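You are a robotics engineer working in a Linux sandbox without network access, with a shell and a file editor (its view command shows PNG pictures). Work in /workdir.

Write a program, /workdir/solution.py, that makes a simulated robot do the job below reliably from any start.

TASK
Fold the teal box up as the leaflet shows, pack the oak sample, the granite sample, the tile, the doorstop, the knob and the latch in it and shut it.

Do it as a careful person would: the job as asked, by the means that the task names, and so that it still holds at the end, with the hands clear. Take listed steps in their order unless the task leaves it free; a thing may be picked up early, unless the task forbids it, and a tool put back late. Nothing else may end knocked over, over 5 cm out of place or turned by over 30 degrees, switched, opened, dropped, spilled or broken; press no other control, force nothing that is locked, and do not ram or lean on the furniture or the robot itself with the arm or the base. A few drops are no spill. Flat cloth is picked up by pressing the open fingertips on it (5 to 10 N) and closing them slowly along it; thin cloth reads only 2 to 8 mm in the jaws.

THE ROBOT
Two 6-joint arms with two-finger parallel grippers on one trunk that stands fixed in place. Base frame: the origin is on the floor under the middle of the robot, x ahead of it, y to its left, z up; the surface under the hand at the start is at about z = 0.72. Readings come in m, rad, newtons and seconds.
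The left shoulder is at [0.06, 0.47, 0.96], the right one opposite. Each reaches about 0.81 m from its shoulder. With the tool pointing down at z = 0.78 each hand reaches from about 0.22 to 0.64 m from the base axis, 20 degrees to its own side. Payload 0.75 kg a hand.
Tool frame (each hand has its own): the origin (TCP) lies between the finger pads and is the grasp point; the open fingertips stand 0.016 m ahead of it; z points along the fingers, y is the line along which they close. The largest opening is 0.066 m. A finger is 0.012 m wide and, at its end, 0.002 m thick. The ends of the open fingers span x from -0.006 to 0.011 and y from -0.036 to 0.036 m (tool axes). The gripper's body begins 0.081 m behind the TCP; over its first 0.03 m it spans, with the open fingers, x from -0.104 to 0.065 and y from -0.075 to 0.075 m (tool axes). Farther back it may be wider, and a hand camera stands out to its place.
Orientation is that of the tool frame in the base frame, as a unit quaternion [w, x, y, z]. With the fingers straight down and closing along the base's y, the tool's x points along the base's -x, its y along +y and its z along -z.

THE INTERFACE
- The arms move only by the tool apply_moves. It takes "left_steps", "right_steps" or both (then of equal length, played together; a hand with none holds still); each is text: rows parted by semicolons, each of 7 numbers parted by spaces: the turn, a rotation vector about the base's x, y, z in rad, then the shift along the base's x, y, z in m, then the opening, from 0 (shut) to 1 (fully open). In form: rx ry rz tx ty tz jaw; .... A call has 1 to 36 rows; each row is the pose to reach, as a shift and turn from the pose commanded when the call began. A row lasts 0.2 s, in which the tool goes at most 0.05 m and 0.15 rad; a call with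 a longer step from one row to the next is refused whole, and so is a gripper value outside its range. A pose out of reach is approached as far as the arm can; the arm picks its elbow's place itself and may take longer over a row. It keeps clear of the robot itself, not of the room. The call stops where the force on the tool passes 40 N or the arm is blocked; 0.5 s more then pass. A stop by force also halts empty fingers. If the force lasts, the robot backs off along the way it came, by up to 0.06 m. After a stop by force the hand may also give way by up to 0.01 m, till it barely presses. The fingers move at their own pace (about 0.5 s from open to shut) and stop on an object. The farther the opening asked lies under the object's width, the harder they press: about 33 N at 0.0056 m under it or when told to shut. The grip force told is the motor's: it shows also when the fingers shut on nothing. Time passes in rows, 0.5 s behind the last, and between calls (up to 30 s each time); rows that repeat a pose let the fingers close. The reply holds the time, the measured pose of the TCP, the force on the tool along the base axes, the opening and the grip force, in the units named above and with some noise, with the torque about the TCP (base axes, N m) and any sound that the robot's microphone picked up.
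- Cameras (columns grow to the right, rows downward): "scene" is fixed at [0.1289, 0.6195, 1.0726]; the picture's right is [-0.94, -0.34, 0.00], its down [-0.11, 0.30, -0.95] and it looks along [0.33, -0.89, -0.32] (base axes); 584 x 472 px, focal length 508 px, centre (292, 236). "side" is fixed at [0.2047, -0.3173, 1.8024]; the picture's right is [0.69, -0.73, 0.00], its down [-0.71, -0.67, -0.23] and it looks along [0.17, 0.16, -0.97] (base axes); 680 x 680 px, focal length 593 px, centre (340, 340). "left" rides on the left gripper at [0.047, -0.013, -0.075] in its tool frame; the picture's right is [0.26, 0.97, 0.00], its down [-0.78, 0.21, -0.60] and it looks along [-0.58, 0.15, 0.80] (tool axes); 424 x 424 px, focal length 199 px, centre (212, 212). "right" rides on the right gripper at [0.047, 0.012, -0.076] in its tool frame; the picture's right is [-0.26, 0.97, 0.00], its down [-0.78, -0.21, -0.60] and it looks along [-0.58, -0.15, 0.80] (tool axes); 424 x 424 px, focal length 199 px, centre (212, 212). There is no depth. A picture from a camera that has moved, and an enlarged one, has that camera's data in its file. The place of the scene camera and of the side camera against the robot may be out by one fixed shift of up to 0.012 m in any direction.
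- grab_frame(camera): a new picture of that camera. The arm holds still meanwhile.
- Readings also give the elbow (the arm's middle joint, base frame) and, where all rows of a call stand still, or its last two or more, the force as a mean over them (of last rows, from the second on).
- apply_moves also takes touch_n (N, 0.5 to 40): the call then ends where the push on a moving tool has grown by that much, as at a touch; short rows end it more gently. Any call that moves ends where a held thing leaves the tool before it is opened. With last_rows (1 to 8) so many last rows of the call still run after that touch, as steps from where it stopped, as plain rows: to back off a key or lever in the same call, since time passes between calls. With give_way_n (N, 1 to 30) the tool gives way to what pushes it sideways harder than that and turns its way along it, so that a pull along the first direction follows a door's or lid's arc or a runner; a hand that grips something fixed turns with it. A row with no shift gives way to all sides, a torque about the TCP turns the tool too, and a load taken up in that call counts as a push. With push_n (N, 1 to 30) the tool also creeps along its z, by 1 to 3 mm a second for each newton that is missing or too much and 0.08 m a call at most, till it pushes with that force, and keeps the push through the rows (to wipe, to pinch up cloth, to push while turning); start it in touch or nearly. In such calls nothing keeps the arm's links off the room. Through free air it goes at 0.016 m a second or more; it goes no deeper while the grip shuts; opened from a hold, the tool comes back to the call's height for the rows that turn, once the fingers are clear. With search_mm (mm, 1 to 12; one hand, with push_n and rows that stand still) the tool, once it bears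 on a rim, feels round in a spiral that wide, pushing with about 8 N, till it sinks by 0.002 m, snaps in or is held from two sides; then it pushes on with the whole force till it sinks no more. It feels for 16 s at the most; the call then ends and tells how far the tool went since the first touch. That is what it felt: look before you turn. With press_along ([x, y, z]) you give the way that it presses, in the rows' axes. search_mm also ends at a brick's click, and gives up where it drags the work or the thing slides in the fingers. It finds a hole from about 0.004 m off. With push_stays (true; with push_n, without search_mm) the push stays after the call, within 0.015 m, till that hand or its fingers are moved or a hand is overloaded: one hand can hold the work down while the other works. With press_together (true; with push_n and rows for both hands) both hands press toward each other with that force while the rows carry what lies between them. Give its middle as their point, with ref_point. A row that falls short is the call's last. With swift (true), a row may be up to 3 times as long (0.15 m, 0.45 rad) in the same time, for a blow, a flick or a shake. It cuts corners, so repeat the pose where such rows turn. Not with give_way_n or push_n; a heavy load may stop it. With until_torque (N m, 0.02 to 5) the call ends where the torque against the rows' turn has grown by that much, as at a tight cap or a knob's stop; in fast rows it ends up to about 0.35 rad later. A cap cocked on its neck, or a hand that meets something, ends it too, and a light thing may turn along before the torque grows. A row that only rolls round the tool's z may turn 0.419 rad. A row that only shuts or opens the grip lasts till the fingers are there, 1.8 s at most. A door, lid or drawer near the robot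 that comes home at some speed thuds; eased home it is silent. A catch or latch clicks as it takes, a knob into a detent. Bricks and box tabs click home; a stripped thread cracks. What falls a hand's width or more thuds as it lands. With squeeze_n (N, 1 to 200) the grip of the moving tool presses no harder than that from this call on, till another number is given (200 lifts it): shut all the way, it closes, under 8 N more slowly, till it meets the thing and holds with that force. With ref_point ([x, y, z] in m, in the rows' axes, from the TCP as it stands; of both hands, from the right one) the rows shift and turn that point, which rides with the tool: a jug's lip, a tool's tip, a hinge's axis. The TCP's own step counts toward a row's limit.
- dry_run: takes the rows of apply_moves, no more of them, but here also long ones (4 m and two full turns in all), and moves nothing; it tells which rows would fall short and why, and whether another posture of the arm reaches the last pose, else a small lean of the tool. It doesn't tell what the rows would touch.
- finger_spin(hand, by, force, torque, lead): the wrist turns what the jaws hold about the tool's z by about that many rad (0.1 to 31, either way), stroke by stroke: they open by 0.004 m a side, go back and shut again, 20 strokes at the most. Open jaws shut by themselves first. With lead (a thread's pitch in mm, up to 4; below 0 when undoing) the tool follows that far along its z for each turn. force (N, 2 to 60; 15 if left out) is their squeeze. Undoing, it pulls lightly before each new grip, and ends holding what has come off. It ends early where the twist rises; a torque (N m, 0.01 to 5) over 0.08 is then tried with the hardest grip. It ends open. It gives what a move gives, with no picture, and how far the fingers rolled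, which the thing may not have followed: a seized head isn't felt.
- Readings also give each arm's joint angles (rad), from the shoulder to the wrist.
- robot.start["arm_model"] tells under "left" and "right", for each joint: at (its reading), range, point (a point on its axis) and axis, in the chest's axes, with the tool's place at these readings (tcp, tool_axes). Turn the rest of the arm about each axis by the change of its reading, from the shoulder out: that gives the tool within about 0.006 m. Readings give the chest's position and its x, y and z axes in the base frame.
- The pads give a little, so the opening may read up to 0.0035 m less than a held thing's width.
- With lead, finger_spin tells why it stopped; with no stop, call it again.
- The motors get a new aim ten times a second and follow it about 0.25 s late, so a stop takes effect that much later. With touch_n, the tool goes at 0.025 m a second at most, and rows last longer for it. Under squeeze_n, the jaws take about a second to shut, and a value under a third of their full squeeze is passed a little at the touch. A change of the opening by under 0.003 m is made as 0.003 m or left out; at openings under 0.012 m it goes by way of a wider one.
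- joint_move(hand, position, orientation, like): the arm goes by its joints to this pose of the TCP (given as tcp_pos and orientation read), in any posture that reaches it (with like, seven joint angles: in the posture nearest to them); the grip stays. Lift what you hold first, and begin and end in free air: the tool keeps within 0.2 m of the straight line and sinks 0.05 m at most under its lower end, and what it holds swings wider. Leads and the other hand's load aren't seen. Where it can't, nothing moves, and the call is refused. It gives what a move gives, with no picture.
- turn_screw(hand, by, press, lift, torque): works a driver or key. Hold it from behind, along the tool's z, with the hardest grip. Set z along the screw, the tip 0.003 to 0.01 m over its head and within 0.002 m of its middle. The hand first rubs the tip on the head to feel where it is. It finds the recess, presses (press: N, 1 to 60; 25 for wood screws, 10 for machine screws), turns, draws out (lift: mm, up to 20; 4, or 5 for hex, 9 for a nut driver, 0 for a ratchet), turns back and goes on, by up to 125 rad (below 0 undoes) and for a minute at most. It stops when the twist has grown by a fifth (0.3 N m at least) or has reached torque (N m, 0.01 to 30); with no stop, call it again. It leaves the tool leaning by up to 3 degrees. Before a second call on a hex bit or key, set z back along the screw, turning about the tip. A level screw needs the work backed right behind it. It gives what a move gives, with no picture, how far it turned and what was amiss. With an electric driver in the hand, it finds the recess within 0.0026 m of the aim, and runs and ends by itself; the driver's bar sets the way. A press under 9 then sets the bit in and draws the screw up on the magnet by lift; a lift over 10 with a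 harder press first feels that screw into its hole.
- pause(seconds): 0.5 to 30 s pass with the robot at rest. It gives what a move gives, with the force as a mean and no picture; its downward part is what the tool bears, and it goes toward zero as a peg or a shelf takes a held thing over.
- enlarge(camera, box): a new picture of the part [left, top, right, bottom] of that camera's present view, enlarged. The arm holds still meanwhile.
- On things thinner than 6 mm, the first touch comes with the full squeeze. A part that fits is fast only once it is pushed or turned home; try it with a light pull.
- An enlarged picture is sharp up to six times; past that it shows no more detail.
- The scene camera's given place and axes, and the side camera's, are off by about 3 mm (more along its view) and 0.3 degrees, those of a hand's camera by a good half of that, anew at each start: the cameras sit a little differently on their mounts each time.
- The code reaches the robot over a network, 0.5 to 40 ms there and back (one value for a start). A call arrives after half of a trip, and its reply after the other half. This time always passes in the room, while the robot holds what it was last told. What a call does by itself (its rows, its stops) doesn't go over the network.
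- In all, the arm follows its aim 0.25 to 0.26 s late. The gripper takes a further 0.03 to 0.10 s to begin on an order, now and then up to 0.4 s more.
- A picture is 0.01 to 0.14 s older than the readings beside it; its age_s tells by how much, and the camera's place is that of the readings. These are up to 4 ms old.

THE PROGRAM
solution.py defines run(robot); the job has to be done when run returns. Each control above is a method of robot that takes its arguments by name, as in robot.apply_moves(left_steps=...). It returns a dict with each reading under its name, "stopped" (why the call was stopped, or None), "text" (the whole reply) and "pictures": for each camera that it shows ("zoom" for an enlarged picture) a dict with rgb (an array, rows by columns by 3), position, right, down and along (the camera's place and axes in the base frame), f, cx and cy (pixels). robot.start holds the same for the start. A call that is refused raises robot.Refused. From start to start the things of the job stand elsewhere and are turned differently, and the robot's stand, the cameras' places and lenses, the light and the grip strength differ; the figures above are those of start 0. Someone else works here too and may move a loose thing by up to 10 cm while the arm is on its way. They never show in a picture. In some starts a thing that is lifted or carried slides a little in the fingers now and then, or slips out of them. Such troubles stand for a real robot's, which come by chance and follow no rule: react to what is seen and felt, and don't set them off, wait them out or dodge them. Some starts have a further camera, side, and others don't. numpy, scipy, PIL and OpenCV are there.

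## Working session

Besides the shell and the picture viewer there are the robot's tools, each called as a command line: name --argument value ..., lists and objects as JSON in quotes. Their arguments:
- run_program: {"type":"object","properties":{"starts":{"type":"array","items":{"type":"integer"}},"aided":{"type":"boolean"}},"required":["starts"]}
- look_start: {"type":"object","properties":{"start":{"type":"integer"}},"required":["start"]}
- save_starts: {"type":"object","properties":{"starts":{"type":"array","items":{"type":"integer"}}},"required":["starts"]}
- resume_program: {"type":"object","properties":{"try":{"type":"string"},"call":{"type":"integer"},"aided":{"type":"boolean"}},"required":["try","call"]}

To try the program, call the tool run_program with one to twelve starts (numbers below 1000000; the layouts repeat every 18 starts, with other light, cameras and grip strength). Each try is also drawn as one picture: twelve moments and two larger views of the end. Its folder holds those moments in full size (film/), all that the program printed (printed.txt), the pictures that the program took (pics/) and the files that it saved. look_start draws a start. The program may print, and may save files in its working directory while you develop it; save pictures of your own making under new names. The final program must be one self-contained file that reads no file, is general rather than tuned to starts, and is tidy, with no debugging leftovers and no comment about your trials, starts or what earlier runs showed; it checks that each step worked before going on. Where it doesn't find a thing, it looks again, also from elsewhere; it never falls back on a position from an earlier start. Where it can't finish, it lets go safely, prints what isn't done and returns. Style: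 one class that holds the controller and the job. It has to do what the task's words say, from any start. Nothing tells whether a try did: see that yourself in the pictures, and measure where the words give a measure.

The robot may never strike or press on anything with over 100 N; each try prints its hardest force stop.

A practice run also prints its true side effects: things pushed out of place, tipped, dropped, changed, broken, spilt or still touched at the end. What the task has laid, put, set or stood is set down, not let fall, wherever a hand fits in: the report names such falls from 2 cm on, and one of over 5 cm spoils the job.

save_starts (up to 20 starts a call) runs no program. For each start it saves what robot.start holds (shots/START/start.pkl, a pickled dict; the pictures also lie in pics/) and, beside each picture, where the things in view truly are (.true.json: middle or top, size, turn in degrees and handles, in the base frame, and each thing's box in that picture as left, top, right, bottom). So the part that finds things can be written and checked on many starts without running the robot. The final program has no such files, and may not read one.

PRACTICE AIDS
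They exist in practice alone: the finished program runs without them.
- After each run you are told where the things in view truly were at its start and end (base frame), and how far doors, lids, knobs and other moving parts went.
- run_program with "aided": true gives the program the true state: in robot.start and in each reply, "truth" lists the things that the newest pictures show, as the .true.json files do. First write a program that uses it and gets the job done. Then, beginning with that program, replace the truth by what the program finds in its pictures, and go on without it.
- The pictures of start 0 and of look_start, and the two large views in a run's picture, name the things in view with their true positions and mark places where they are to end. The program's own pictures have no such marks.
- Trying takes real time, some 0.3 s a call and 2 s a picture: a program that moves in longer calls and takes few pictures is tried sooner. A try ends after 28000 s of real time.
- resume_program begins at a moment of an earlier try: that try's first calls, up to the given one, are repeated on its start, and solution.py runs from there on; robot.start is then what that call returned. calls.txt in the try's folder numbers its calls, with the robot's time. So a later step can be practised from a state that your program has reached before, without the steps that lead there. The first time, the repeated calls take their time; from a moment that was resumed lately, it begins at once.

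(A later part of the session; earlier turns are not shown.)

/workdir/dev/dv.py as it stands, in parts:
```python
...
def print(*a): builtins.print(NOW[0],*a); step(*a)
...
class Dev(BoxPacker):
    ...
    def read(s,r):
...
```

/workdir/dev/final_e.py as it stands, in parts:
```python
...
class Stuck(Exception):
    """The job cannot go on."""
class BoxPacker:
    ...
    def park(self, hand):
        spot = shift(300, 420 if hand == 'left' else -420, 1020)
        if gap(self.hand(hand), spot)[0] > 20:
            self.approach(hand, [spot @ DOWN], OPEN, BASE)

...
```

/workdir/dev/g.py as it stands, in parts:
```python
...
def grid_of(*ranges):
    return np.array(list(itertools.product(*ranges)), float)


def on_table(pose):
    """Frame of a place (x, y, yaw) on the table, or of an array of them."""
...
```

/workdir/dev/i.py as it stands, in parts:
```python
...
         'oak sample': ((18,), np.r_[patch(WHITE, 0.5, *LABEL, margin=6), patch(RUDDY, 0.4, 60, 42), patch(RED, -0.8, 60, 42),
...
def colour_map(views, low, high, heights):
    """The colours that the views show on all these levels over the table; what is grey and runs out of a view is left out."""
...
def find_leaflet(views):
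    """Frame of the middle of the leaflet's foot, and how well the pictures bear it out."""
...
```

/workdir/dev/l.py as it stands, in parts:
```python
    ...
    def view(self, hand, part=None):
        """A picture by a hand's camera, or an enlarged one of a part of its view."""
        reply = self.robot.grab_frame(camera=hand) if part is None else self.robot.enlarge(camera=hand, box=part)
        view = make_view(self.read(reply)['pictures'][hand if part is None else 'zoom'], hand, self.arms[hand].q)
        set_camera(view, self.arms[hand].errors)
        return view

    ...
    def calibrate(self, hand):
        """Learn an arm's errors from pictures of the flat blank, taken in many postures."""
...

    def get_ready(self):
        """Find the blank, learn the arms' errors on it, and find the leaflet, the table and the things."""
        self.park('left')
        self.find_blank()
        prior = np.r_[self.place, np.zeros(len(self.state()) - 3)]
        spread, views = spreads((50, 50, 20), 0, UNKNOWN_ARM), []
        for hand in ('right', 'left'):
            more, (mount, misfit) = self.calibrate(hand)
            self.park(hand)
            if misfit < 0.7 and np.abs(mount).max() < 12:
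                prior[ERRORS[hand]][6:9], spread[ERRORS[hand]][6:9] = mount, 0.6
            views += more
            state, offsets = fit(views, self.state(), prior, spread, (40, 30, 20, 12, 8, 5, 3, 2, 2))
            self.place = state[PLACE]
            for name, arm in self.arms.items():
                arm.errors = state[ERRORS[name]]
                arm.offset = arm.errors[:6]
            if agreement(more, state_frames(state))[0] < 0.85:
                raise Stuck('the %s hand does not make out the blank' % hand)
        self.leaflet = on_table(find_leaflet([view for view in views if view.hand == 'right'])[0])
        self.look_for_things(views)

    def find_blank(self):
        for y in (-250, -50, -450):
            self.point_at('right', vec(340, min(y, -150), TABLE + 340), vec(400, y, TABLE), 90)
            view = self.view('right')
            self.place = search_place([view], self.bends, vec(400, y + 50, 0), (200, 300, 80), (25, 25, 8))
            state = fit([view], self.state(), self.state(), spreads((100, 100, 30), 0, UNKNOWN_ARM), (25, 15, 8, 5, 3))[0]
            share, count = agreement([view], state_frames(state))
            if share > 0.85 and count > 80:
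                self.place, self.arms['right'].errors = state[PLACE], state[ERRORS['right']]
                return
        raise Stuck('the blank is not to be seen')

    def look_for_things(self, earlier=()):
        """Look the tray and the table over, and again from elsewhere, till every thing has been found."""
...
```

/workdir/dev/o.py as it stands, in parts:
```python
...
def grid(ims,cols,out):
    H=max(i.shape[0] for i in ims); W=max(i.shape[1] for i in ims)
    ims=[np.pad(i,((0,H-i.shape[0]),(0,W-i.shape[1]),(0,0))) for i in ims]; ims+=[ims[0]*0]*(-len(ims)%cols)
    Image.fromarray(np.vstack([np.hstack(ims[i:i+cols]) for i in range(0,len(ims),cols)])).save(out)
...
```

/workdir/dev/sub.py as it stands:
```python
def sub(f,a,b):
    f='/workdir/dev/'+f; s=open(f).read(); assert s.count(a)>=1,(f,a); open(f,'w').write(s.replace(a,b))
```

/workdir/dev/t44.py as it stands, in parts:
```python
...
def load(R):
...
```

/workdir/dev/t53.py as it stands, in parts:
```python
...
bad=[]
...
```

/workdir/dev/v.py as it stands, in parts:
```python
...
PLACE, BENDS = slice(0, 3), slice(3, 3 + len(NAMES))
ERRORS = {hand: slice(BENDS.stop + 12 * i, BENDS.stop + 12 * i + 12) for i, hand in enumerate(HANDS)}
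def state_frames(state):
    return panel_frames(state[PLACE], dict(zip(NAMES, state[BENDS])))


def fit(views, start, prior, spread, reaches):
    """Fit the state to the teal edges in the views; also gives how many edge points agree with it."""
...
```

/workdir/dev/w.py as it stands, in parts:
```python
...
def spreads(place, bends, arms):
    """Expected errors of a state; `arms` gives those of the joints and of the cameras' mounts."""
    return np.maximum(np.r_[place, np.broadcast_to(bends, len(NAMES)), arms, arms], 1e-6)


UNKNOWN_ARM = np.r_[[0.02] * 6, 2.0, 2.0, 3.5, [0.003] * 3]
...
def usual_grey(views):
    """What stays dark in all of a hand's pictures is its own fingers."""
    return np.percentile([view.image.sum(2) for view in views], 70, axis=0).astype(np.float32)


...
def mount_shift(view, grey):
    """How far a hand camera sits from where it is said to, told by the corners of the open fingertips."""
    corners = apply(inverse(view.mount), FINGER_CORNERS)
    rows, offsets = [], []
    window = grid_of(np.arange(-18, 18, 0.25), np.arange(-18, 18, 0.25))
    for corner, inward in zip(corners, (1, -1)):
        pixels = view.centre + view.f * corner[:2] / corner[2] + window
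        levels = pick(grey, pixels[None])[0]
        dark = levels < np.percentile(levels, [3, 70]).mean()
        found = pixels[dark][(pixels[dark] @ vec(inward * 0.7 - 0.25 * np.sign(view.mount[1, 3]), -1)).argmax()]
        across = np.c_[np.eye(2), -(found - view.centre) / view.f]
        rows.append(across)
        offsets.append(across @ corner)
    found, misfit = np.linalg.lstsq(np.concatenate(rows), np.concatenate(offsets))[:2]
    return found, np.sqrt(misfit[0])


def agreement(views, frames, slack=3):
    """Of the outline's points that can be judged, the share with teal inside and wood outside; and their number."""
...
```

View /tmp/a.png

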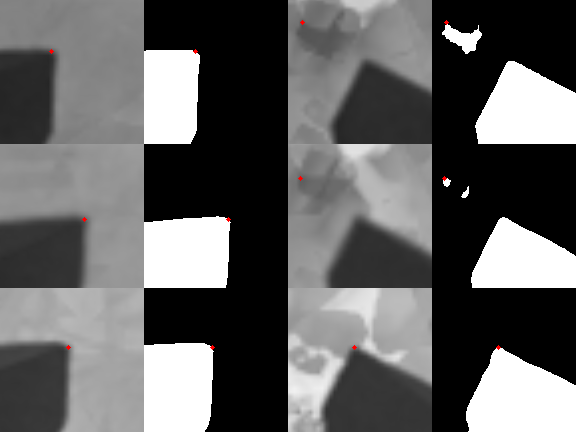

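```bash
cd /workdir/dev && python3 - <<'EOF'
from sub import sub
sub('w.py',"""        dark = levels < np.percentile(levels, [3, 70]).mean()
""","""        dark = levels < np.percentile(levels, [3, 70]).mean()
        patches = cv2.connectedComponents(dark.reshape(len(steps), -1).astype(np.uint8))[1].ravel()
        dark = patches == np.bincount(patches, dark).argmax()
""")
sub('w.py',"""    window = grid_of(np.arange(-18, 18, 0.25), np.arange(-18, 18, 0.25))
""","""    steps = np.arange(-18, 18, 0.25)
""")
sub('w.py',"view.f * corner[:2] / corner[2] + window","view.f * corner[:2] / corner[2] + grid_of(steps, steps)")
old=open('l.py').read(); a=old.index('    def get_ready(self):'); b=old.index('    def find_blank(self):')
new='''    def learn_arms(self):
        """Find the blank and learn both arms' errors on it; gives the views, or none if they do not bear that out."""
        self.park('left')
        self.find_blank()
        prior = np.r_[self.place, np.zeros(len(self.state()) - 3)]
        spread, views = spreads((50, 50, 20), 0, UNKNOWN_ARM), []
        for hand in ('right', 'left'):
            more, (mount, misfit) = self.calibrate(hand)
            self.park(hand)
            if misfit < 0.7 and np.abs(mount).max() < 12:
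                prior[ERRORS[hand]][6:9], spread[ERRORS[hand]][6:9] = mount, 0.6
            views += more
            rough = fit(views, self.state(), prior, spread, (40, 30, 20, 12, 8, 5))[0]
            share = agreement(views, state_frames(rough))[0]
            state = fit(views, rough, prior, spread, (3, 2, 2))[0]
            if agreement(views, state_frames(state))[0] < share - 0.008:  # the finer fit has given up on a view
                state = fit(views, rough, prior, spread, (8, 5))[0]
            if agreement(more, state_frames(state), slack=5)[0] < 0.85:
                return None
            self.place = state[PLACE]
            for name, arm in self.arms.items():
                arm.errors = state[ERRORS[name]]
                arm.offset = arm.errors[:6]
        return views

    def get_ready(self):
        """Find the blank, the leaflet, the table and the things."""
        views = self.learn_arms() or self.learn_arms()
        if not views:
            raise Stuck('the hands do not make out the blank')
        self.leaflet = on_table(find_leaflet([view for view in views if view.hand == 'right'])[0])
        self.look_for_things(views)

'''
open('l.py','w').write(old[:a]+new+old[b:])
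EOF
cat > t57.py <<'EOF'
from t44 import *
import t53
sets=[('111_173',t53.bad[1:],t53.rec[1]['state'])]
for R in ['112_start173']+['108_start%d'%i for i in(153,154,155,156,158,162)]:
    V,r=load('/workdir/runs/'+R); s=r['state'].copy(); s[ERRORS['left']]=0; sets.append((R,[v for v in V if v.by=='calibrate'],s))
np.set_printoptions(precision=2)
for R,V,state in sets:
    prior=np.r_[state[PLACE],np.zeros(len(state)-3)]; spread,views=spreads((50,50,20),0,UNKNOWN_ARM),[]; out=[]
    for hand in('right','left'):
        more=[v for v in V if v.hand==hand]; grey=usual_grey(more); mount,misfit=mount_shift(more[0],grey)
        if misfit<0.7 and np.abs(mount).max()<12: prior[ERRORS[hand]][6:9],spread[ERRORS[hand]][6:9]=mount,0.6
        views+=more
        rough = fit(views, state, prior, spread, (40, 30, 20, 12, 8, 5))[0]
        share = agreement(views, state_frames(rough))[0]
        state = fit(views, rough, prior, spread, (3, 2, 2))[0]
        s2=agreement(views, state_frames(state))[0]
        if s2< share - 0.008: state = fit(views, rough, prior, spread, (8, 5))[0]
        out.append('%s %s %.2f rough %.3f fine %.3f end %.3f'%(hand[0],mount,misfit,share,s2,agreement(more, state_frames(state), slack=5)[0]))
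    print(R,*out,flush=True)
EOF
python3 t57.py; grep -n "get_ready\|calibrate" dv.py fake.py dry 2>/dev/null | cut -c1-200
```

```text
111_173 r [ 0.47 -0.57 -0.99] 0.09 rough 0.988 fine 0.987 end 0.955 l [0.87 0.86 4.18] 0.13 rough 0.949 fine 0.907 end 0.959
112_start173 r [ 0.35 -0.59 -0.61] 0.13 rough 0.991 fine 0.991 end 0.958 l [0.93 0.87 4.37] 0.18 rough 0.976 fine 0.973 end 0.963
108_start153 r [ 3.65 -0.53 -4.52] 0.20 rough 0.988 fine 0.988 end 0.965 l [-0.19  1.24 -3.98] 0.44 rough 0.976 fine 0.976 end 0.950
108_start154 r [-1.04 -0.67  2.11] 0.20 rough 0.989 fine 0.989 end 0.971 l [ 0.61  1.69 -0.49] 0.06 rough 0.973 fine 0.973 end 0.948
108_start155 r [-0.64  0.72 -4.68] 0.04 rough 0.995 fine 0.993 end 0.963 l [-0.59  0.3  -2.49] 0.13 rough 0.975 fine 0.976 end 0.960
108_start156 r [-1.9  -1.22 -3.08] 0.42 rough 0.988 fine 0.986 end 0.955 l [0.35 0.56 1.21] 0.32 rough 0.981 fine 0.970 end 0.967
108_start158 r [-0.36 -1.77  0.35] 0.09 rough 0.993 fine 0.994 end 0.978 l [ 1.52  0.99 -2.71] 0.30 rough 0.986 fine 0.986 end 0.962
108_start162 r [ 0.34  2.03 -2.17] 0.05 rough 0.984 fine 0.983 end 0.964 l [-0.49 -1.95  0.27] 0.38 rough 0.941 fine 0.934 end 0.920
dv.py:92:    def get_ready(s):
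dv.py:106:        super().get_ready()
fake.py:30:    def get_ready(s):
```

```bash
cd /workdir/dev && cat ../runs/111_start180/printed.txt; ls ../runs/111_start180 ../runs/111_start180/film; ls ../runs/111_start180/pics/*.png | wc -l; ls ../runs/111_start180/pics/*.png | xargs -n1 basename | sort -n | tail -60 | tr '\n' ' '
```

```text
roll in did not work: the left hand holds 0.0 mm
pack did not work: stopped in row 9 (left hand): the held thing left the tool; the commanded pose is now the measured one
The box is folded, packed and shut.
../runs/111_start180:
calls.txt
film
film.png
pics
printed.txt
solution.py

../runs/111_start180/film:
00_0s.png
01_42s.png
02_99s.png
03_142s.png
04_216s.png
05_358s.png
06_498s.png
07_786s.png
08_922s.png
09_1079s.png
10_1346s.png
11_1506s.png
123
396_zoom.png 400_left.png 402_left.png 404_left.png 407_left.png 431_right.png 445_right.png 446_zoom.png 458_left.png 485_right.png 486_zoom.png 489_right.png 499_right.png 500_zoom.png 503_right.png 517_right.png 518_zoom.png 522_left.png 534_right.png 535_zoom.png 539_left.png 551_left.png 561_left.png 572_left.png 585_right.png 598_right.png 609_right.png 624_right.png 625_zoom.png 629_left.png 645_right.png 646_zoom.png 649_right.png 651_right.png 655_left.png 669_left.png 681_left.png 695_left.png 706_left.png 720_left.png 731_right.png 732_zoom.png 735_right.png 748_right.png 749_zoom.png 752_right.png 764_right.png 765_zoom.png 768_right.png 780_right.png 781_zoom.png 785_right.png 799_right.png 800_zoom.png 803_right.png 805_right.png 809_zoom.png 812_zoom.png 826_right.png 827_zoom.png 
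```

```bash
cd /workdir/dev && python3 - <<'EOF'
from sub import sub
sub('l.py',"slack=5)[0] < 0.85:","slack=5)[0] < 0.82:")
exec(open('o.py').read())
grid([np.array(Image.open('/workdir/runs/111_start180/pics/%s.png'%n).convert('RGB').resize((424,424))) for n in('731_right','803_right','805_right')],3,'/tmp/a.png')
EOF
cat p.py
```

```text
    # ------------------------------------------------------------ packing
    def thing_places(self):
        """Places of all the things, packed or not, in the base frame."""
        return {**self.things, **{name: self.from_box(spot) for name, spot in self.packed.items()}}

    def from_box(self, spots):
        spots = np.asarray(spots, float)
        return np.concatenate([apply(self.box, spots * (1, 1, 0))[..., :2], spots[..., 2:] + self.place[2]], -1)

    def to_box(self, place):
        return vec(*apply(inverse(self.box), vec(*place[:2], TABLE))[:2], place[2] - self.place[2])

    def note_place(self, name, place):
        """Keep a thing's place: in the box's frame if it lies packed, else in the base frame."""
        for record in (self.things, self.packed, self.tilts):
            record.pop(name, None)
        if self.locked and stowed(name, self.to_box(place)) and name not in self.unset:
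            self.packed[name] = self.to_box(place)
        else:
            self.things[name] = place

    def lying(self, place):
        """Frame of a thing that lies on the table, or on the tray's floor."""
        return on_table(place) @ shift(z=CARD * self.in_tray(place))

    def resting(self, name):
        return self.lying(self.thing_places()[name]) @ self.tilts.get(name, BASE)

    def obstacles(self, but):
        """Points along the edges of the box and round the tops of the other things."""
        rim = rim_points(self.bends, 6)
        walls = rim[(rim[:, 2] > 20) & (rim[:, 2] < 60)]
        points = [apply(self.box, np.r_[rim, walls * (1, 1, 0.65), walls * (1, 1, 0.3)])]
        for name, place in self.thing_places().items():
            if name != but:
                kind = KINDS[name]
                points += [apply(on_table(place), along_outline(kind.outline * size, 6, kind.height)) for size in (1, 0.4)]
        return np.concatenate(points)

    @staticmethod
    def hover(grips):
        """From where the hand's camera has in view what is to be gripped."""
        frames = grips @ shift(z=-HOVER / 2)
        frames[..., 2, 3] = grips[..., 2, 3] + HOVER
        return frames

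    def usable(self, hand, grips, width, points):
        """Margins of grips that are come to from above."""
        rooms = self.room(hand, np.stack([shift(z=HOVER) @ grips, self.hover(grips), grips], 1), ROLLS[:1])
        rooms[grips[:, 2, 3] - np.abs(grips[:, 2, 1]) * width / 2 < TABLE] = -np.inf
        for i in np.flatnonzero(rooms > 0):
            rooms[i] = min(rooms[i], 2 * hand_gap(grips[i], width, points) + 6)
        return rooms

    def plan_move(self, name, goals, costs=0.0):
        """The best hand and grip to take a thing to one of these places, where it has to lie free."""
        kind, points = KINDS[name], self.obstacles(name)
        local = np.abs(apply(inverse(on_table(goals)), points)[..., :2])
        apart = np.linalg.norm(local, axis=-1) - kind.radius if kind.round else (local - kind.outline.max(0)).max(-1)
        costs = costs - np.minimum(apart.min(1), 12)
        free = [i for i in np.argsort(costs, kind='stable') if apart[i].min() > 3][:300]
        if not free:
            return None
        goals, costs = goals[free], costs[free]
        best, plan = -np.inf, None
        tight = self.in_tray(self.things[name]) or self.attempt > 4  # by its ends, a block barely goes between the fingers
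        faces = [self.tilts[name] @ flip @ shift(z=up) for flip in (BASE, shift(z=kind.height) @ turn('x', 180))
                 for up in (-1, 4)] if name in self.tilts else [BASE]
        for hand, roll, (about, width, skews), narrow in itertools.product(
                HANDS, ROLLS, kind.grips[:4 if tight else 2], range(1 + (name in self.unset))):
            grips = [shift(kind.hold, 0, 7.5 + lean / 20 if kind.domed else 11.5) @ turn('z', about) @ shift(-depth)
                     @ turn('y', lean) @ DOWN @ shift(z=6) @ roll for lean, depth in zip(LEANS, DEPTHS)]
            askew = np.concatenate([face @ shift(kind.hold) @ turn('z', skews) @ shift(-kind.hold) for face in faces])
            starts, opening = self.lying(self.things[name]) @ askew, min(width + 13 if narrow else max(width + 24, 50), OPEN)
            takes = np.array([self.usable(hand, starts @ grip, opening, points) for grip in grips])
            takes = np.where(takes > 4, np.minimum(takes, 16), -np.inf) - LEANS[:, None] / 3 \
                - (not kind.round) * np.tile(np.abs(skews), len(faces)) / 2 - 14 * (about % 180 > 0) - 7 * narrow \
                - 15 * np.abs((starts @ grips[0])[:, 2, 1])
            if takes.max() + 16 - costs.min() <= best:
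                continue
            puts = np.array([self.usable(hand, on_table(goals) @ shift(z=CARD) @ grip, width + 6, points) for grip in grips])
            puts = np.where(puts > 4, np.minimum(puts, 16), -np.inf) - costs
            tilts = np.abs(LEANS[:, None] - LEANS)
            scores = takes.max(1)[:, None] + puts.max(1) - np.where(tilts > 20, np.inf, tilts / 2)
            if scores.max() > best:
                best, (i, j) = scores.max(), np.unravel_index(scores.argmax(), scores.shape)
                k = takes[i].argmax()
                plan = SimpleNamespace(name=name, hand=hand, width=width, opening=opening, take=askew[k] @ grips[i], onward=[],
                                       put=grips[j], goal=goals[puts[j].argmax()], score=best, means=self.lift_over)
        return plan

    def plan_packing(self, name):
        """A move to one of the thing's own slots; for the last thing, or where that keeps failing, to any free spot."""
        slots, yaws = KINDS[name].slots, range(0, 360, 30) if KINDS[name].round else (90, -90)
        plan = self.plan_move(name, self.from_box([(x, y, yaw) for x, y in slots for yaw in yaws]))
        if plan is None and (self.attempt > 2 or len(self.things) == 1):
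            spots = grid_of(range(-65, 66, 5), range(-85, 66, 5), (0, 90, 180, -90))
            spots = spots[stowed(name, spots)]
            plan = self.plan_move(name, self.from_box(spots), cKDTree(slots).query(spots[:, :2])[0] / 3)
        return plan

    def plan_fetch(self, name, route=None):
        """A move to a free spot of the table, clear of a route of the box, where the left hand can take the thing upright."""
        spots = grid_of(range(280, 561, 40), range(80, 401, 40), range(0, 360, 45))
        far = np.linalg.norm(spots[:, :2] - SHOULDER['left'][:2], axis=1)
        good = (within(self.table, spots) > 45) & (far < 540) & (self.clearance(on_table(spots)[:, :3, 3]) > 80)
        good &= self.gaps_to(self.place[None] if route is None else route, spots[:, :2]).min(0) > KINDS[name].radius + 25
        costs = far / 50 - np.minimum(within(self.table, spots), 140) / 10
        return self.plan_move(name, spots[good], costs[good]) if good.any() else None

    def top_of(self, name):
        """Height at which a fingertip meets a thing from above."""
        if name not in self.tilts:
            return KINDS[name].height
        skin = apply(self.tilts[name], BODIES[name].skin)
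        return skin[np.argsort(np.hypot(skin[:, 0] - KINDS[name].hold, skin[:, 1]))[:14], 2].max() - 4

    def drag_goal(self, name, hand, points):
        """A place that a thing can be drawn to and where it lies freer or nearer to a hand, if there is one."""
        place, lengths = self.things[name], np.arange(0, 141, 10)[:, None]
        ways = place + lengths[..., None] * turn('z', np.arange(0, 360, 15))[:, :3, 0]
        gaps = np.minimum.reduce([cKDTree(points[points[:, 2] < TABLE + 35, :2]).query(ways[..., :2])[0],
                                  within(self.table, ways), self.clearance(on_table(ways)[..., :3, 3])]) - KINDS[name].radius
        far = np.maximum(np.linalg.norm(ways[..., :2] - SHOULDER[hand][:2], axis=-1) - 530, 0)
        clear = np.minimum.accumulate(gaps) > min(gaps[0, 0], 4) - 1
        merits = np.where(clear, np.minimum(gaps, 35) - far / 3 - lengths / 12, -np.inf)
        if self.top_of(name) > 30:  # one that stands on its edge or leans is drawn over sideways, away from the walls
            outward = np.linalg.norm(ways[..., :2] - self.place[:2], axis=-1) * (-2 if self.in_tray(place) else 2)
            merits = outward + np.abs((ways - place) @ self.resting(name)[:3, 2]) + 5 * np.minimum(within(self.table, ways), 70)
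            merits = np.where(lengths == 40, merits, -np.inf)
        return ways.reshape(-1, 3)[merits.argmax()] if merits.max() > merits[0, 0] + 3 else None

    def plan_drag(self, name):
        """A way to draw a thing along by its top; the hand may right itself as it comes in."""
        kind, place, points = KINDS[name], self.things[name], self.obstacles(name)
        hand = min(HANDS, key=lambda hand: np.linalg.norm(place[:2] - SHOULDER[hand][:2]))
        goal = self.drag_goal(name, hand, points)
        if goal is None:
            return None
        headings, leans, rolls, nearer, righting = grid_of(range(0, 360, 10), LEANS, (90, -90), (0, 7, 14, 21), (0, 0.7)).T
        spots = shift(kind.hold, 0, self.top_of(name)) @ turn('z', headings)
        spots[:, :3, 3] += nearer[:, None] * spots[:, :3, 0]
        on_top = nearer < 8 if kind.round else np.abs(spots[:, 1, 3]) < kind.grips[0][1] / 2 - 4
        tips = np.stack([spots @ turn('y', leans * (1 - share * righting)) @ DOWN @ turn('z', rolls)
                         for share in np.linspace(0, 1, 5)], 1)
        paths = on_table(np.linspace(place, goal, 5)) @ tips
        rooms = np.minimum.reduce([self.room(hand, np.concatenate([self.hover(paths[:, :1]), paths], 1), ROLLS[:1]),
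                                   *(self.usable(hand, paths[:, end], 0, points) for end in (0, -1))])
        scores = np.where(on_top & (rooms > 2), np.minimum(rooms, 16) - leans / 3 - nearer + 10 * righting, -np.inf)
        i = scores.argmax()
        return None if np.isinf(scores[i]) else SimpleNamespace(
            name=name, hand=hand, take=tips[i, 0], onward=paths[i], put=tips[i, -1], goal=goal, score=scores[i], means=self.drag)

    def clear_way(self, route):
        """Set aside the things that lie on a route of the box."""
        for name in sorted(self.things, key=lambda name: -self.things[name][1]):
            for _ in range(3):
                in_way = self.gaps_to(route, self.things[name][None, :2]).min() < KINDS[name].radius + 9
                if plan := in_way and self.plan_fetch(name, route):
                    self.move_thing(plan)

    def move_thing(self, plan):
        """Look at a thing from just over it and bring it to the plan's goal; if it lies elsewhere now, it needs another plan."""
        hand, planned = plan.hand, self.things[plan.name]
        self.park(HANDS[hand == 'left'])
        take = self.lying(planned) @ plan.take
        self.approach(hand, [self.hover(take), take, *plan.onward], OPEN, BASE, ROLLS[:1])
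        self.handling = True
        place = planned if plan.name in self.tilts else self.spot(hand, plan.name)
        take = self.lying(place) @ plan.take
        if np.abs((place - planned) * (1, 1, 0.7)).max() < 12 and self.room(hand, take[None], ROLLS[:1]) > 0:
            plan.means(plan, take)
        self.handling = False

    def drag(self, plan, take):
        hand, put = plan.hand, self.lying(plan.goal) @ plan.put
        self.jaws(hand, 0)
        self.move(hand, shift(z=12) @ take, settle=True, frame=BASE)
        self.move(hand, take, step=6, push=6, frame=BASE)
        self.move(hand, put, step=8, frame=BASE)
        self.things[plan.name] = plan.goal
        self.move(hand, shift(z=40) @ put, step=15, push=0, frame=BASE)
        if plan.name in self.unset or plan.name in self.tilts:
            self.survey()
            self.look_for_things()

    def lift_over(self, plan, take):
        name, hand, arm = plan.name, plan.hand, self.arms[plan.hand]
        up, put = shift(z=HOVER), self.lying(plan.goal) @ plan.put
        arm.jaw = plan.opening
        self.move(hand, shift(z=30) @ take, settle=True, frame=BASE)
        if KINDS[name].domed:  # only its foot can be held, with the fingertips on the table
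            self.move(hand, shift(z=7) @ take, step=15, settle=True, frame=BASE)
            self.move(hand, take, push=4, frame=BASE)
        else:
            self.move(hand, take, step=15, settle=True, frame=BASE)
        self.grip(hand, 12, plan.width + 8, squeeze=KINDS[name].squeeze)
        self.unset.add(name)
        try:
            self.move(hand, up @ take, step=7, push=0, frame=BASE)
            self.carry(hand, put)
            if self.in_tray(plan.goal):
                self.check_box(hand, KINDS[name].radius)
            self.move(hand, shift(z=25) @ put, step=15, settle=True, frame=BASE)
            self.move(hand, put, step=8, push=3, frame=BASE)
            if arm.width < 10:
                raise Slip('the %s has slipped out' % name)
        except Slip:
            if self.jaws(hand, 0, KINDS[name].squeeze) > 10:
                self.put_back(hand, take)
            else:
                self.note_place(name, vec(*self.hand(hand)[:2, 3], 0))
            raise
        self.jaws(hand, arm.width + 9)
        self.unset.remove(name)
        self.note_place(name, plan.goal)
        self.move(hand, up @ put, step=20, push=0, frame=BASE)

    def carry(self, hand, grip):
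        """Carry a thing just high enough to pass the walls, however it swings."""
        self.approach(hand, [shift(z=HOVER) @ grip, grip], 0, BASE, ROLLS[:1], height=92)

    def put_back(self, hand, take):
        self.carry(hand, take)
        self.move(hand, take, step=12, push=3, frame=BASE)

    def pack(self):
        """Pack one thing, first one that has fallen into the tray; else bring the tray or a thing to where it can be."""
        def best(planner):
            return max(filter(None, map(planner, fallen or self.things)), key=lambda plan: plan.score, default=None)

        fallen = [name for name, place in self.things.items() if name in self.unset and self.in_tray(place)]
        if fallen and self.attempt > 7:
            print('The %s cannot be taken up from where it fell.' % fallen[0])
            self.unset.remove(fallen[0])
            return self.note_place(fallen[0], self.things[fallen[0]])
        slots = [facing(shift(x, y, CARD) @ turn('z', 90), 70, 8) @ turn('z', 90) for x in (-48, 48) for y in (-54, 50)]
        plan = best(self.plan_packing)
        if plan is None or plan.score < 32:
            self.make_room([('left', [shift(z=HOVER) @ slot, slot]) for slot in slots], clearing=plan is None)
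            plan = best(self.plan_packing) or best(self.plan_fetch) or best(self.plan_drag)
        if plan is None:  # the box may stand in the way
            self.make_room([], clearing=False, berth=70.0 + 40 * (self.attempt % 4))
            plan = best(self.plan_packing) or best(self.plan_fetch) or best(self.plan_drag)
        if plan is None:
            raise Slip('no hand can take the ' + ' or the '.join(self.things))
        self.move_thing(plan)
```

View /tmp/a.png

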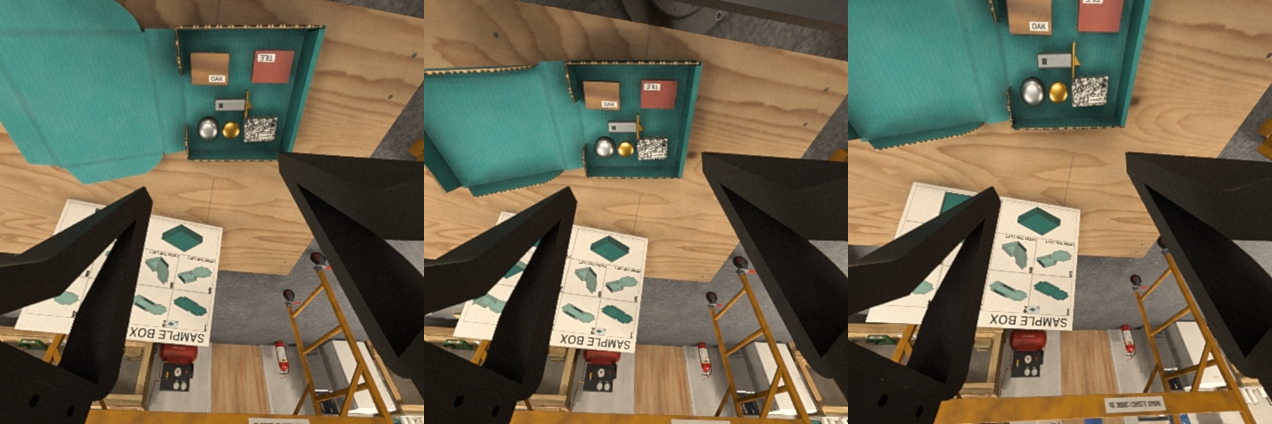

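```bash
cd /workdir/dev && timeout 500 ./dry; ./mk final && cp ../solution.py final_f.py && mkdir -p keep_f && cp g.py v.py w.py i.py c.py l.py j.py p.py s.py r.py keep_f/ && grep -nE "truth|pickle|open\(|import " ../solution.py; awk 'length>130' ../solution.py | wc -l
```

```text
AttributeError: AttributeError: types.SimpleNamespace object has no attribute width
 slides 0 AttributeError: types.SimpleNamespace object has no attribute width
6:import collections
7:import contextlib
8:import itertools
9:from types import SimpleNamespace
11:import cv2
12:import numpy as np
13:from scipy.spatial import ConvexHull, cKDTree
14:from scipy.spatial.transform import Rotation
1
```

```bash
cd /workdir/dev && cat dry; cat fake.py | cut -c1-220; awk 'length>130' ../solution.py
```

```text
#!/bin/bash
cd /workdir/dev; export OMP_NUM_THREADS=1 OPENBLAS_NUM_THREADS=1; (python3 fake.py $(seq ${1:-0} 2 ${2:-17}) > /tmp/f1 2>&1 &  python3 fake.py $(seq $((${1:-0}+1)) 2 ${2:-17}) >/tmp/f2 2>&1; wait); cat /tmp/f1 /tmp/f2 | grep -v "^The box" | tr -d "'" > /tmp/dry.txt
python3 - <<'PY'
import re
for l in open('/tmp/dry.txt'):
    w=l.split()
    if not re.search(r'FAIL|Error|\{|!-|![0-2]\b|Not done',l): continue
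    print(w[0],int(w[0])%18 if w[0].isdigit() else l,'slides',len(re.findall(r'\[\d+,',l)),' '.join(x for x in re.findall(r'\S*(?:!-|![0-2]\b|\{)\S*|FAIL.*|.*Error.*',l))[:260])
PY
"""kinematic stand-in with perfect sight: checks the planning on all layouts"""
import traceback,sys,pickle,numpy as np,time,json,glob
exec(compile(''.join(open('/workdir/dev/'+f).read() for f in 'g.py v.py w.py i.py c.py l.py j.py p.py s.py'.split()),'all','exec'))
np.set_printoptions(precision=0,suppress=True,linewidth=200)
LAY=pickle.load(open('/workdir/dev/layouts.pkl','rb'))
def nearest(postures, like):
    postures = like + (postures - like + np.pi) % (2 * np.pi) - np.pi
    far = np.abs(postures - like).sum(-1, keepdims=True)
    return np.where(far[0] <= far[1], postures[0], postures[1])
class Fake:
    Refused=ZeroDivisionError
    def __init__(s,st):
        s.start=pickle.load(open(f'/workdir/shots/{st%18}/start.pkl','rb')); s.r=dict(s.start); s.n=0; s.rows=0; s.limit=set()
        s.T={h:forward(h,np.delete(s.r[h+'_joint angles'],2)*JOINT_SIGN[h])@inverse(TIPS) for h in HANDS}; s.r['stopped']=None; s.r['text']=''
    def set(s,h,T):
        q=nearest(backward(h,T@TIPS),np.delete(s.r[h+'_joint angles'],2)*JOINT_SIGN[h]); s.r[h+'_joint angles']=np.insert(q*JOINT_SIGN[h],2,0); s.T[h]=T
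        for j in np.flatnonzero((q<JOINT_LOW)|(q>JOINT_HIGH)): s.limit.add(h[0]+str(j+1)+':'+[x.name for x in traceback.extract_stack() if x.filename=='all'][-3])
    def apply_moves(s,**k):
        s.n+=1
        for h in HANDS:
            if h+'_steps' in k:
                T0=s.T[h]
                for row in k[h+'_steps'].split(';'):
                    s.rows+=1; v=np.array(row.split(),float); T=spin(v[:3])@T0; T[:3,3]=T0[:3,3]+v[3:6]*1e3; s.set(h,T); s.r[h+'_width']=max(v[6]*.0659,.058)
        return dict(s.r)
    def joint_move(s,hand,position,orientation,like):
        T=np.eye(4); T[:3,:3]=Rotation.from_quat(np.roll(orientation,-1)).as_matrix(); T[:3,3]=np.array(position)*1e3; s.r[hand+'_joint angles']=like; s.set(hand,T); return dict(s.r)
    def pause(s,**k): return dict(s.r)
class Dry(BoxPacker):
    def get_ready(s):
        L=LAY[s.st%18]; s.place=L['place'].copy(); s.things={n:p.copy() for n,p in L['things'].items()}; s.leaflet=on_table(L['leaflet']); s.table=L['table']; s.clicks=2; s.log=[]
        s.rng=np.random.default_rng(s.st)
        if s.st>=18:
            s.place+=s.rng.normal(0,(5,4,.5)); s.leaflet=s.leaflet@shift(*s.rng.normal(0,(5,10)))
            for a in s.arms.values(): a.offset=s.rng.normal(0,.02,6)*(.7,.7,.7,1.3,1,1.3)
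            for e in EARS: s.tries['tip ear',(e,),0]=int(s.rng.random()<.25)
        for h in HANDS: s.park(h)
    def survey(s,expected=None):
        s.bends.update({k:v+(s.st>=18)*s.rng.uniform(-2.5,2.5) for k,v in (expected or {}).items()}); s.place=s.place+(s.st>=18)*s.rng.normal(0,(2,3,.6)); s.watch(); s.overlook('right',apply(s.box,vec(0,-50,0)))
    def check_box(s,*a,**k): return s.state()
    def settle(s,h): pass
    def place_from(s,h): return s.place
    def jaws(s,h,w,**k): return super().jaws(h,w,**k) if k.get('squeeze')==7 else min(super().jaws(h,w,**k),9)
    def grip(s,*a,**k): pass
    def lead(s,h,q): return 0
    def spot(s,h,n): return s.things[n]
    def look_for_things(s): pass
    def approach(s,hand,path,width,frame=None,rolls=ROLLS,**k):
        r=s.room(hand,(s.box if frame is None else frame)@np.array(path),rolls)
        if frame is None: s.least=min(s.least,r)
        super().approach(hand,path,width,frame,rolls,**k)
    def slide(s,p): s.slid=True; super().slide(p)
    def move_thing(s,p):
        if not hasattr(p,'put'): s.log.append('%s:%s DRAG l%d/%d k0'%(p.name[:3],p.hand[0],np.degrees(np.arccos(-p.take[2,2])).round(),np.linalg.norm(p.goal-s.things[p.name]))); return super().move_thing(p)
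        s.log.append('%s:%s%s%s l%d/%d'%(p.name[:3],p.hand[0],'' if s.in_tray(p.goal) else ' FETCH',' LONG'*(p.width==60),np.degrees(np.arccos(-p.take[2,2])).round(),np.degrees(np.arccos(-p.put[2,2])).round())); super().
    def perform(s,a,args,b):
        s.least=99; p=s.place.copy(); s.slid=False; s.robot.limit=set()
        try: a(*args)
        except Slip as e: print(s.st,s.log,'FAIL',a.__name__,args,e,'room',round(s.least),s.place); raise SystemExit
        s.survey(b)
        if a.__name__!='pack' or s.slid: s.log.append(a.__name__[:4]+a.__name__.split('_')[-1][:1].upper()*('_' in a.__name__)+(''.join(x[0]+x[-1] for x in args[:1]))+('[%d,%d,%d]'%tuple(s.place*(.1,.1,1)) if s.slid else
for st in map(int,sys.argv[1:]):
    t=time.time(); f=Fake(st); d=Dry(f); d.st=st; d.least=99
    try: d.work(); print(st,' '.join(d.log),'| calls',f.n,'rows',f.rows,'%.0fs'%(time.time()-t))
    except SystemExit: pass
        maps = {height: colour_map(group, low, high, height) for height in {LOOKS[name][0] for name in names if name not in found}}
```

```bash
cd /workdir/dev && sed -i "s/if not hasattr(p,'put')/if not hasattr(p,'width')/" fake.py && cat i.py && timeout 500 ./dry
```

```text
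# ---------------------------------------------------------------- seeing the things and the leaflet
GREY, RED, YELLOW, RUDDY, WHITE, EDGY = range(6)
MAP_STEP = 1.5


def colours(view):
    """How grey, red, yellow, ruddy, white and edgy each pixel is, judged against the wood of the table."""
    logs = np.log(view.image + 8)
    wood = np.median(logs[view.shows < 0], axis=0) if (view.shows < 0).sum() > 2000 else np.log((200, 162, 120))
    red, green, blue = np.moveaxis(logs - wood, -1, 0)
    u, v = red - green, green - blue
    grey = np.clip((-1.5 * u - 2.2 * v - 0.35) / 0.3, 0, 1) * (u > -0.5)
    slope = np.linalg.norm(np.gradient(logs, axis=(0, 1)), axis=0).max(2)
    yellow = (v - 1.45 * u - 0.2) / 0.25 * (v > 0)
    filled = cv2.morphologyEx(yellow, cv2.MORPH_CLOSE, cv2.getStructuringElement(cv2.MORPH_ELLIPSE, (21, 21)))
    yellow = np.where(green > 0.1, filled, yellow)  # brass is white where it gleams
    layers = [grey, (u - 0.75 * v - 0.15) / 0.2, yellow, (u - 0.6 * v - 0.01) / 0.06,
              grey * np.clip((green + 0.25) / 0.2, 0, 1)]
    return [(np.clip(layer, 0, 1) * (view.shows <= 0)).astype(np.float32) for layer in layers] \
        + [np.clip(slope / 0.06, 0, 1).astype(np.float32)]


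def patch(layer, weight, length, width, middle=(0, 0), round_=False, margin=9.0):
    """Points that should have a colour, and points round them that should not: x, y, layer, weight."""
    points = grid_of(*(np.arange(-60, 61, 3.0),) * 2)
    beyond = np.linalg.norm(points, axis=1) - length / 2 if round_ else (np.abs(points) - (length / 2, width / 2)).max(1)
    parts = ((points[beyond < -0.5], weight), (points[(beyond > 0.5) & (beyond < margin)], -weight))
    return np.concatenate([np.c_[part + middle, np.tile((layer, share / len(part)), (len(part), 1))] for part, share in parts])


def contour(weight, outline):
    points = along_outline(outline, 3, EDGY)
    return np.c_[points, np.full(len(points), weight / len(points))]


# What each thing looks like from above, and at which heights that is best seen. A good match scores about one.
LABEL = (26, 10, (11.5, -13))
LOOKS = {'tile': ((16, 8), np.r_[patch(RED, 1.2, 60, 42), patch(RED, -0.1, *LABEL, margin=4)]),
         'granite sample': ((16, 3), patch(GREY, 1, 60, 42)),
         'doorstop': ((9,), patch(GREY, 1.1, 44, 44, round_=True)),
         'latch': ((9,), np.r_[patch(GREY, 0.9, 54, 18, (-7, 0)), patch(YELLOW, 0.35, 8, 44, (23, 0))]),
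         'knob': ((14,), patch(YELLOW, 1.35, 32, 32, round_=True)),
         'oak sample': ((18,), np.r_[patch(WHITE, 0.5, *LABEL, margin=6), patch(RUDDY, 0.4, 60, 42), patch(RED, -0.8, 60, 42),
                                     contour(0.35, oblong(60, 42))])}


def colour_map(views, low, high, heights):
    """The colours that the views show on all these levels over the table; what is grey and runs out of a view is left out."""
    cells = np.stack(np.meshgrid(*(np.arange(a, b, MAP_STEP) for a, b in zip(low, high)), TABLE + vec(*heights)), -1)
    total, weights = np.zeros((6, *cells.shape[:2]), np.float32), np.full(cells.shape[:2], 1e-9, np.float32)
    for view in views:
        levels = [project(view, cells[:, :, i]) for i in range(len(heights))]
        layers = np.min([[pick(layer, pixels) for layer in view.colours] for pixels in levels], 0)
        known = pick(view.known, levels[0])
        down = view.camera[:3, 3] - cells[:, :, 0]
        known *= (down[..., 2] / np.linalg.norm(down, axis=-1)) ** 6
        total += layers * known
        weights += known
    return total / np.maximum(weights, 0.05)


def prepare(view, fingers):
    view.colours, view.fingers = colours(view), fingers
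    other = (view.colours[GREY] + view.colours[YELLOW] > 0.5) | fingers
    other = cv2.morphologyEx(other.astype(np.uint8), cv2.MORPH_OPEN, np.ones((3, 3)))
    labels = cv2.connectedComponents(np.pad(other, 1, constant_values=1))[1][1:-1, 1:-1]
    view.known = cv2.erode((labels != 1).astype(np.float32), np.ones((5, 5)), borderValue=0)
    return view


def likeness(layers, low, look, places):
    scores = np.zeros(len(places))
    for layer in np.unique(look[:, 2]).astype(int):
        part = look[look[:, 2] == layer]
        for rows in np.array_split(np.arange(len(places)), len(places) // 4000 + 1):
            points = apply(on_table(places[rows]), part[:, :3] * (1, 1, 0))
            scores[rows] += pick(layers[layer], (points[..., :2] - low) / MAP_STEP) @ part[:, 3]
    return scores


def best_match(name, layers, low, others, table):
    """Likeness and place of what looks most like a thing, beside the others that have been found."""
    look = LOOKS[name][1]
    marks = cv2.blur(layers[int(look[0, 2])], (7, 7))[::4, ::4]
    seeds = np.argwhere(marks > 0.45)[:, ::-1] * 4 * MAP_STEP + low
    seeds = seeds[within(table, seeds) > -15]
    for other, place in others.items():
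        local = apply(inverse(on_table(place)), np.insert(seeds, 2, 0, 1))[:, :2]
        seeds = seeds[(np.abs(local) - KINDS[other].outline.max(0)).max(1) > 4]
    if len(seeds) == 0:
        return 0.0, vec(0, 0, 0)
    turns = [0] if KINDS[name].round else range(0, 360, 15)
    middle = look[(look[:, 2] == look[0, 2]) & (look[:, 3] > 0)][:, :2].mean(0)
    places = np.concatenate([np.c_[seeds - turn('z', yaw)[:2, :2] @ middle, [yaw] * len(seeds)] for yaw in turns])
    for step in (2.0, 0.7):
        place = places[likeness(layers, low, look, places).argmax()]
        places = place + step * grid_of(range(-4, 5), range(-4, 5), range(-8, 9, 2) if len(turns) > 1 else [0])
    scores = likeness(layers, low, look, places)
    return scores.max(), places[scores > scores.max() - 0.01].mean(0)


def find_things(views, names, table, low, high):
    """Places of those of these things that are seen within a part of the table; the best matches are taken first.

    What is too blurred in the merged views is sought in the latest ones alone."""
    found = {}
    for group, enough in ((views, 0.6), *(([view], 0.68) for view in views[:0:-1][:5])):
        maps = {height: colour_map(group, low, high, height) for height in {LOOKS[name][0] for name in names if name not in found}}
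        while matches := {name: best_match(name, maps[LOOKS[name][0]], low, found, table) for name in names if name not in found}:
            name = max(matches, key=lambda name: matches[name][0])
            if matches[name][0] < enough:
                break
            found[name] = matches[name][1]
    return found


def body(layer, outline, *levels, count=240):
    """A convex body of one colour, whose outline has these sizes at these heights, and points spread over its skin."""
    corners = np.concatenate([np.insert(outline * size, 2, height, 1) for size, height in levels])
    hull = ConvexHull(corners)
    a, b, c = triangles = corners[hull.simplices.T]
    faces = np.searchsorted(np.cumsum(np.linalg.norm(np.cross(b - a, c - a), axis=1)) / 2,
                            (np.arange(count) + 0.5) / count * hull.area)
    skin = np.einsum('nk,knj->nj', np.random.default_rng(0).dirichlet((1, 1, 1), count), triangles[:, faces])
    return SimpleNamespace(layer=layer, corners=corners, skin=skin, normals=hull.equations[faces, :3],
                           middle=(corners.min(0) + corners.max(0)) / 2)


BODIES = {**{name: body(layer, oblong(61, 43), (1, 0), (1, 20))
             for name, layer in (('oak sample', RUDDY), ('granite sample', GREY), ('tile', RED))},
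          'doorstop': body(GREY, disc(45), (1, 0), (1, 12), (0.8, 19), (0.4, 23)),
          'knob': body(YELLOW, disc(31), (0.4, -1), (0.85, 5), (1, 13), (0.85, 21), (0.4, 27)),
          'latch': body(GREY, oblong(58, 23, -4), ((1, 0.42), 0), (1, 7), (1, 16), ((1, 0.42), 23))}


def weigh_pixels(view, name, panels, others):
    """Note how much each pixel speaks for a thing that lies somewhere before the box, the table and the other things."""
    layer, pixels = BODIES[name].layer, np.argwhere(np.ones(view.shows.shape))[:, ::-1]
    depth = pierce(panels, view.camera[:3, 3], sight(view, pixels)).min(0).reshape(view.shows.shape)
    view.depth = np.minimum(depth, 9999).astype(np.float32)
    own, hidden = cv2.morphologyEx(view.colours[layer], cv2.MORPH_OPEN, np.ones((3, 3))), view.fingers.astype(np.uint8)
    for other, frame in others.items():
        outline = cv2.convexHull(project(view, apply(frame, BODIES[other].corners)).round().astype(np.int32))
        for thickness in (cv2.FILLED, 6):
            cv2.drawContours(hidden, [outline], 0, 1, thickness)
            if layer in (RUDDY, BODIES[other].layer):
                cv2.drawContours(own, [outline], 0, 0, thickness)
    before_box = cv2.dilate(view.depth, np.ones((7, 7))) < 9999
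    tint = np.log((view.image[..., 1] + 5) / (view.image[..., 0] + 5))
    card = tint > 0.7 * np.median(np.r_[tint[view.shows > 0], 0.7])  # metal mirrors the card, but paler
    cases = view.fingers, card, (view.known < 1) & ~before_box, own > 0.5, hidden > 0, before_box
    view.weights = np.select(cases, (0, -0.5, -0.1, 1, 0, 0.5), -0.15 if layer == RUDDY else -0.3).astype(np.float32)


def find_fallen(views, name, panels, others, around):
    """Likeness and frame of a thing near a place, where it may lie any way up, on the others or against the box."""
    def likenesses(frames):
        points, total = apply(frames, shape.skin - shape.middle), 0
        for view in views:
            eyes = apply(inverse(frames), view.camera[:3, 3])
            pixels, depths = project(view, points), (points - view.camera[:3, 3]) @ view.camera[:3, 2]
            shown = np.maximum(eyes @ shape.normals.T, 0) / np.linalg.norm(eyes, axis=1, keepdims=True)
            total += 4 * (shown * pick(view.weights, pixels) * (depths < pick(view.depth, pixels) + 5)).mean(1) / len(views)
        for other, frame in others.items():
            inner = np.abs(apply(inverse(frame), points) - BODIES[other].middle) < np.ptp(BODIES[other].corners, axis=0) / 2
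            total -= inner.all(-1).mean(1)
        lowest_point = points[..., 2].min(1) - TABLE - CARD / 2
        return total - np.maximum(-lowest_point / 40, lowest_point / 300) - 0.05 * np.sqrt(np.abs(1 - frames[:, 2, 2]))

    shape, chance = BODIES[name], np.random.default_rng(0)
    for view in views:
        weigh_pixels(view, name, panels, others)
    cells = vec(*around[:2], TABLE) + grid_of(range(-160, 161, 8), range(-160, 161, 8), range(10, 65, 9))
    votes = sum(pick(cv2.blur(view.weights, (15, 15)), project(view, cells[None]))[0] for view in views)
    best = np.array([shift(*cell) for cell in cells[np.argsort(-votes)[:60]]])
    for size, count in ((2, 60), (0.7, 60), (0.5, 60), (0.35, 40), (0.25, 20), (0.15, 10), (0.1, 5), (0.05, 2)):
        frames = np.repeat(best[:count], 2400 // count, 0)
        steps = chance.normal(0, size, (2, len(frames), 3))
        steps[:, ::len(frames) // count] = 0
        frames[:, :3, 3] += 8 * np.clip(steps[0], -1, 1)
        frames[:, :3, :3] @= Rotation.from_rotvec(steps[1]).as_matrix()
        scores = likenesses(frames).reshape(count, -1)
        best = frames.reshape(count, -1, 4, 4)[np.arange(count), scores.argmax(1)][np.argsort(-scores.max(1))]
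    return scores.max(), best[0] @ shift(*-shape.middle)


def find_leaflet(views):
    """Frame of the middle of the leaflet's foot, and how well the pictures bear it out."""
    sheet = grid_of(range(8, 130, 30), range(-195, 196, 26))
    beside = np.r_[grid_of([-10, -25], range(-195, 196, 13)), grid_of([8, 38, 68], [-245, -235, -225, 225, 235, 245])]
    points = np.r_[sheet, beside]
    points = np.c_[points, np.maximum(points[:, 0], 0) / 0.73]
    weights = np.r_[np.ones(len(sheet)), -np.ones(len(beside))] / len(sheet)
    places = grid_of(range(450, 800, 15), range(-500, 400, 25), range(-30, 31, 6))
    for step in (1.0, 0.3, None):
        scores = 0
        for view in views:
            merit = view.colours[WHITE] - 0.5 * (view.shows < 0)
            scores = scores + pick(merit, project(view, apply(on_table(places), points))) @ weights
        place = places[scores.argmax()]
        if step:
            places = place + step * grid_of(range(-15, 16, 5), range(-32, 33, 8), range(-6, 7, 2))
    return place, scores.max()


# Which hand looks at which point of the table, in one round of a search after the other.
SEARCH_SPOTS = ((('left', 300, 150), ('left', 450, 150), ('left', 600, 150)),
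                (('left', 370, 280), ('left', 530, 280), ('right', 300, -120), ('right', 450, -120), ('right', 600, -120)),
                (('left', 230, 100), ('left', 370, 20), ('left', 530, 20), ('left', 680, 200), ('right', 520, -330)))
TABLE_CORNER, TABLE_STEP = vec(0, -1000), 5


def table_map(views):
    """For each spot of the table's level, how far it lies within the table's edge."""
    cells = np.stack(np.meshgrid(np.arange(0, 1000, TABLE_STEP), np.arange(-1000, 700, TABLE_STEP), TABLE), -1)[:, :, 0]
    votes = 0
    for view in views:
        top = np.where(view.fingers, 0, np.where((view.shows != 0) & (view.colours[YELLOW] < 0.3), 1, -1.5))
        down = view.camera[:3, 3] - cells
        votes = votes + pick(top.astype(np.float32), project(view, cells)) * (down[..., 2] / np.linalg.norm(down, axis=-1)) ** 2
    mask = cv2.morphologyEx((votes > 0.15).astype(np.uint8), cv2.MORPH_OPEN, np.ones((9, 9)))
    parts = cv2.findContours(mask, cv2.RETR_EXTERNAL, cv2.CHAIN_APPROX_SIMPLE)[0]
    outline = np.concatenate([part for part in parts if cv2.contourArea(part) > 0.2 * max(map(cv2.contourArea, parts))])
    mask = cv2.fillConvexPoly(np.zeros_like(mask), cv2.convexHull(outline), 1)
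    return TABLE_STEP * (cv2.distanceTransform(mask, cv2.DIST_L2, 5) - cv2.distanceTransform(1 - mask, cv2.DIST_L2, 5))


def within(table, points):
    cells = np.clip((points[..., :2] - TABLE_CORNER) / TABLE_STEP, 0, vec(*table.shape[::-1]) - 1).astype(int)
    return table[cells[..., 1], cells[..., 0]]
```

```bash
cd /workdir/dev && python3 - <<'EOF'
from sub import sub
sub('i.py',"""        maps = {height: colour_map(group, low, high, height) for height in {LOOKS[name][0] for name in names if name not in found}}
""","""        levels = {LOOKS[name][0] for name in names if name not in found}
        maps = {heights: colour_map(group, low, high, heights) for heights in levels}
""")
EOF
./mk final && cp ../solution.py final_f.py && cp g.py v.py w.py i.py c.py l.py j.py p.py s.py r.py keep_f/ && wc ../solution.py
```

```text
  2240  14226 117930 ../solution.py
```

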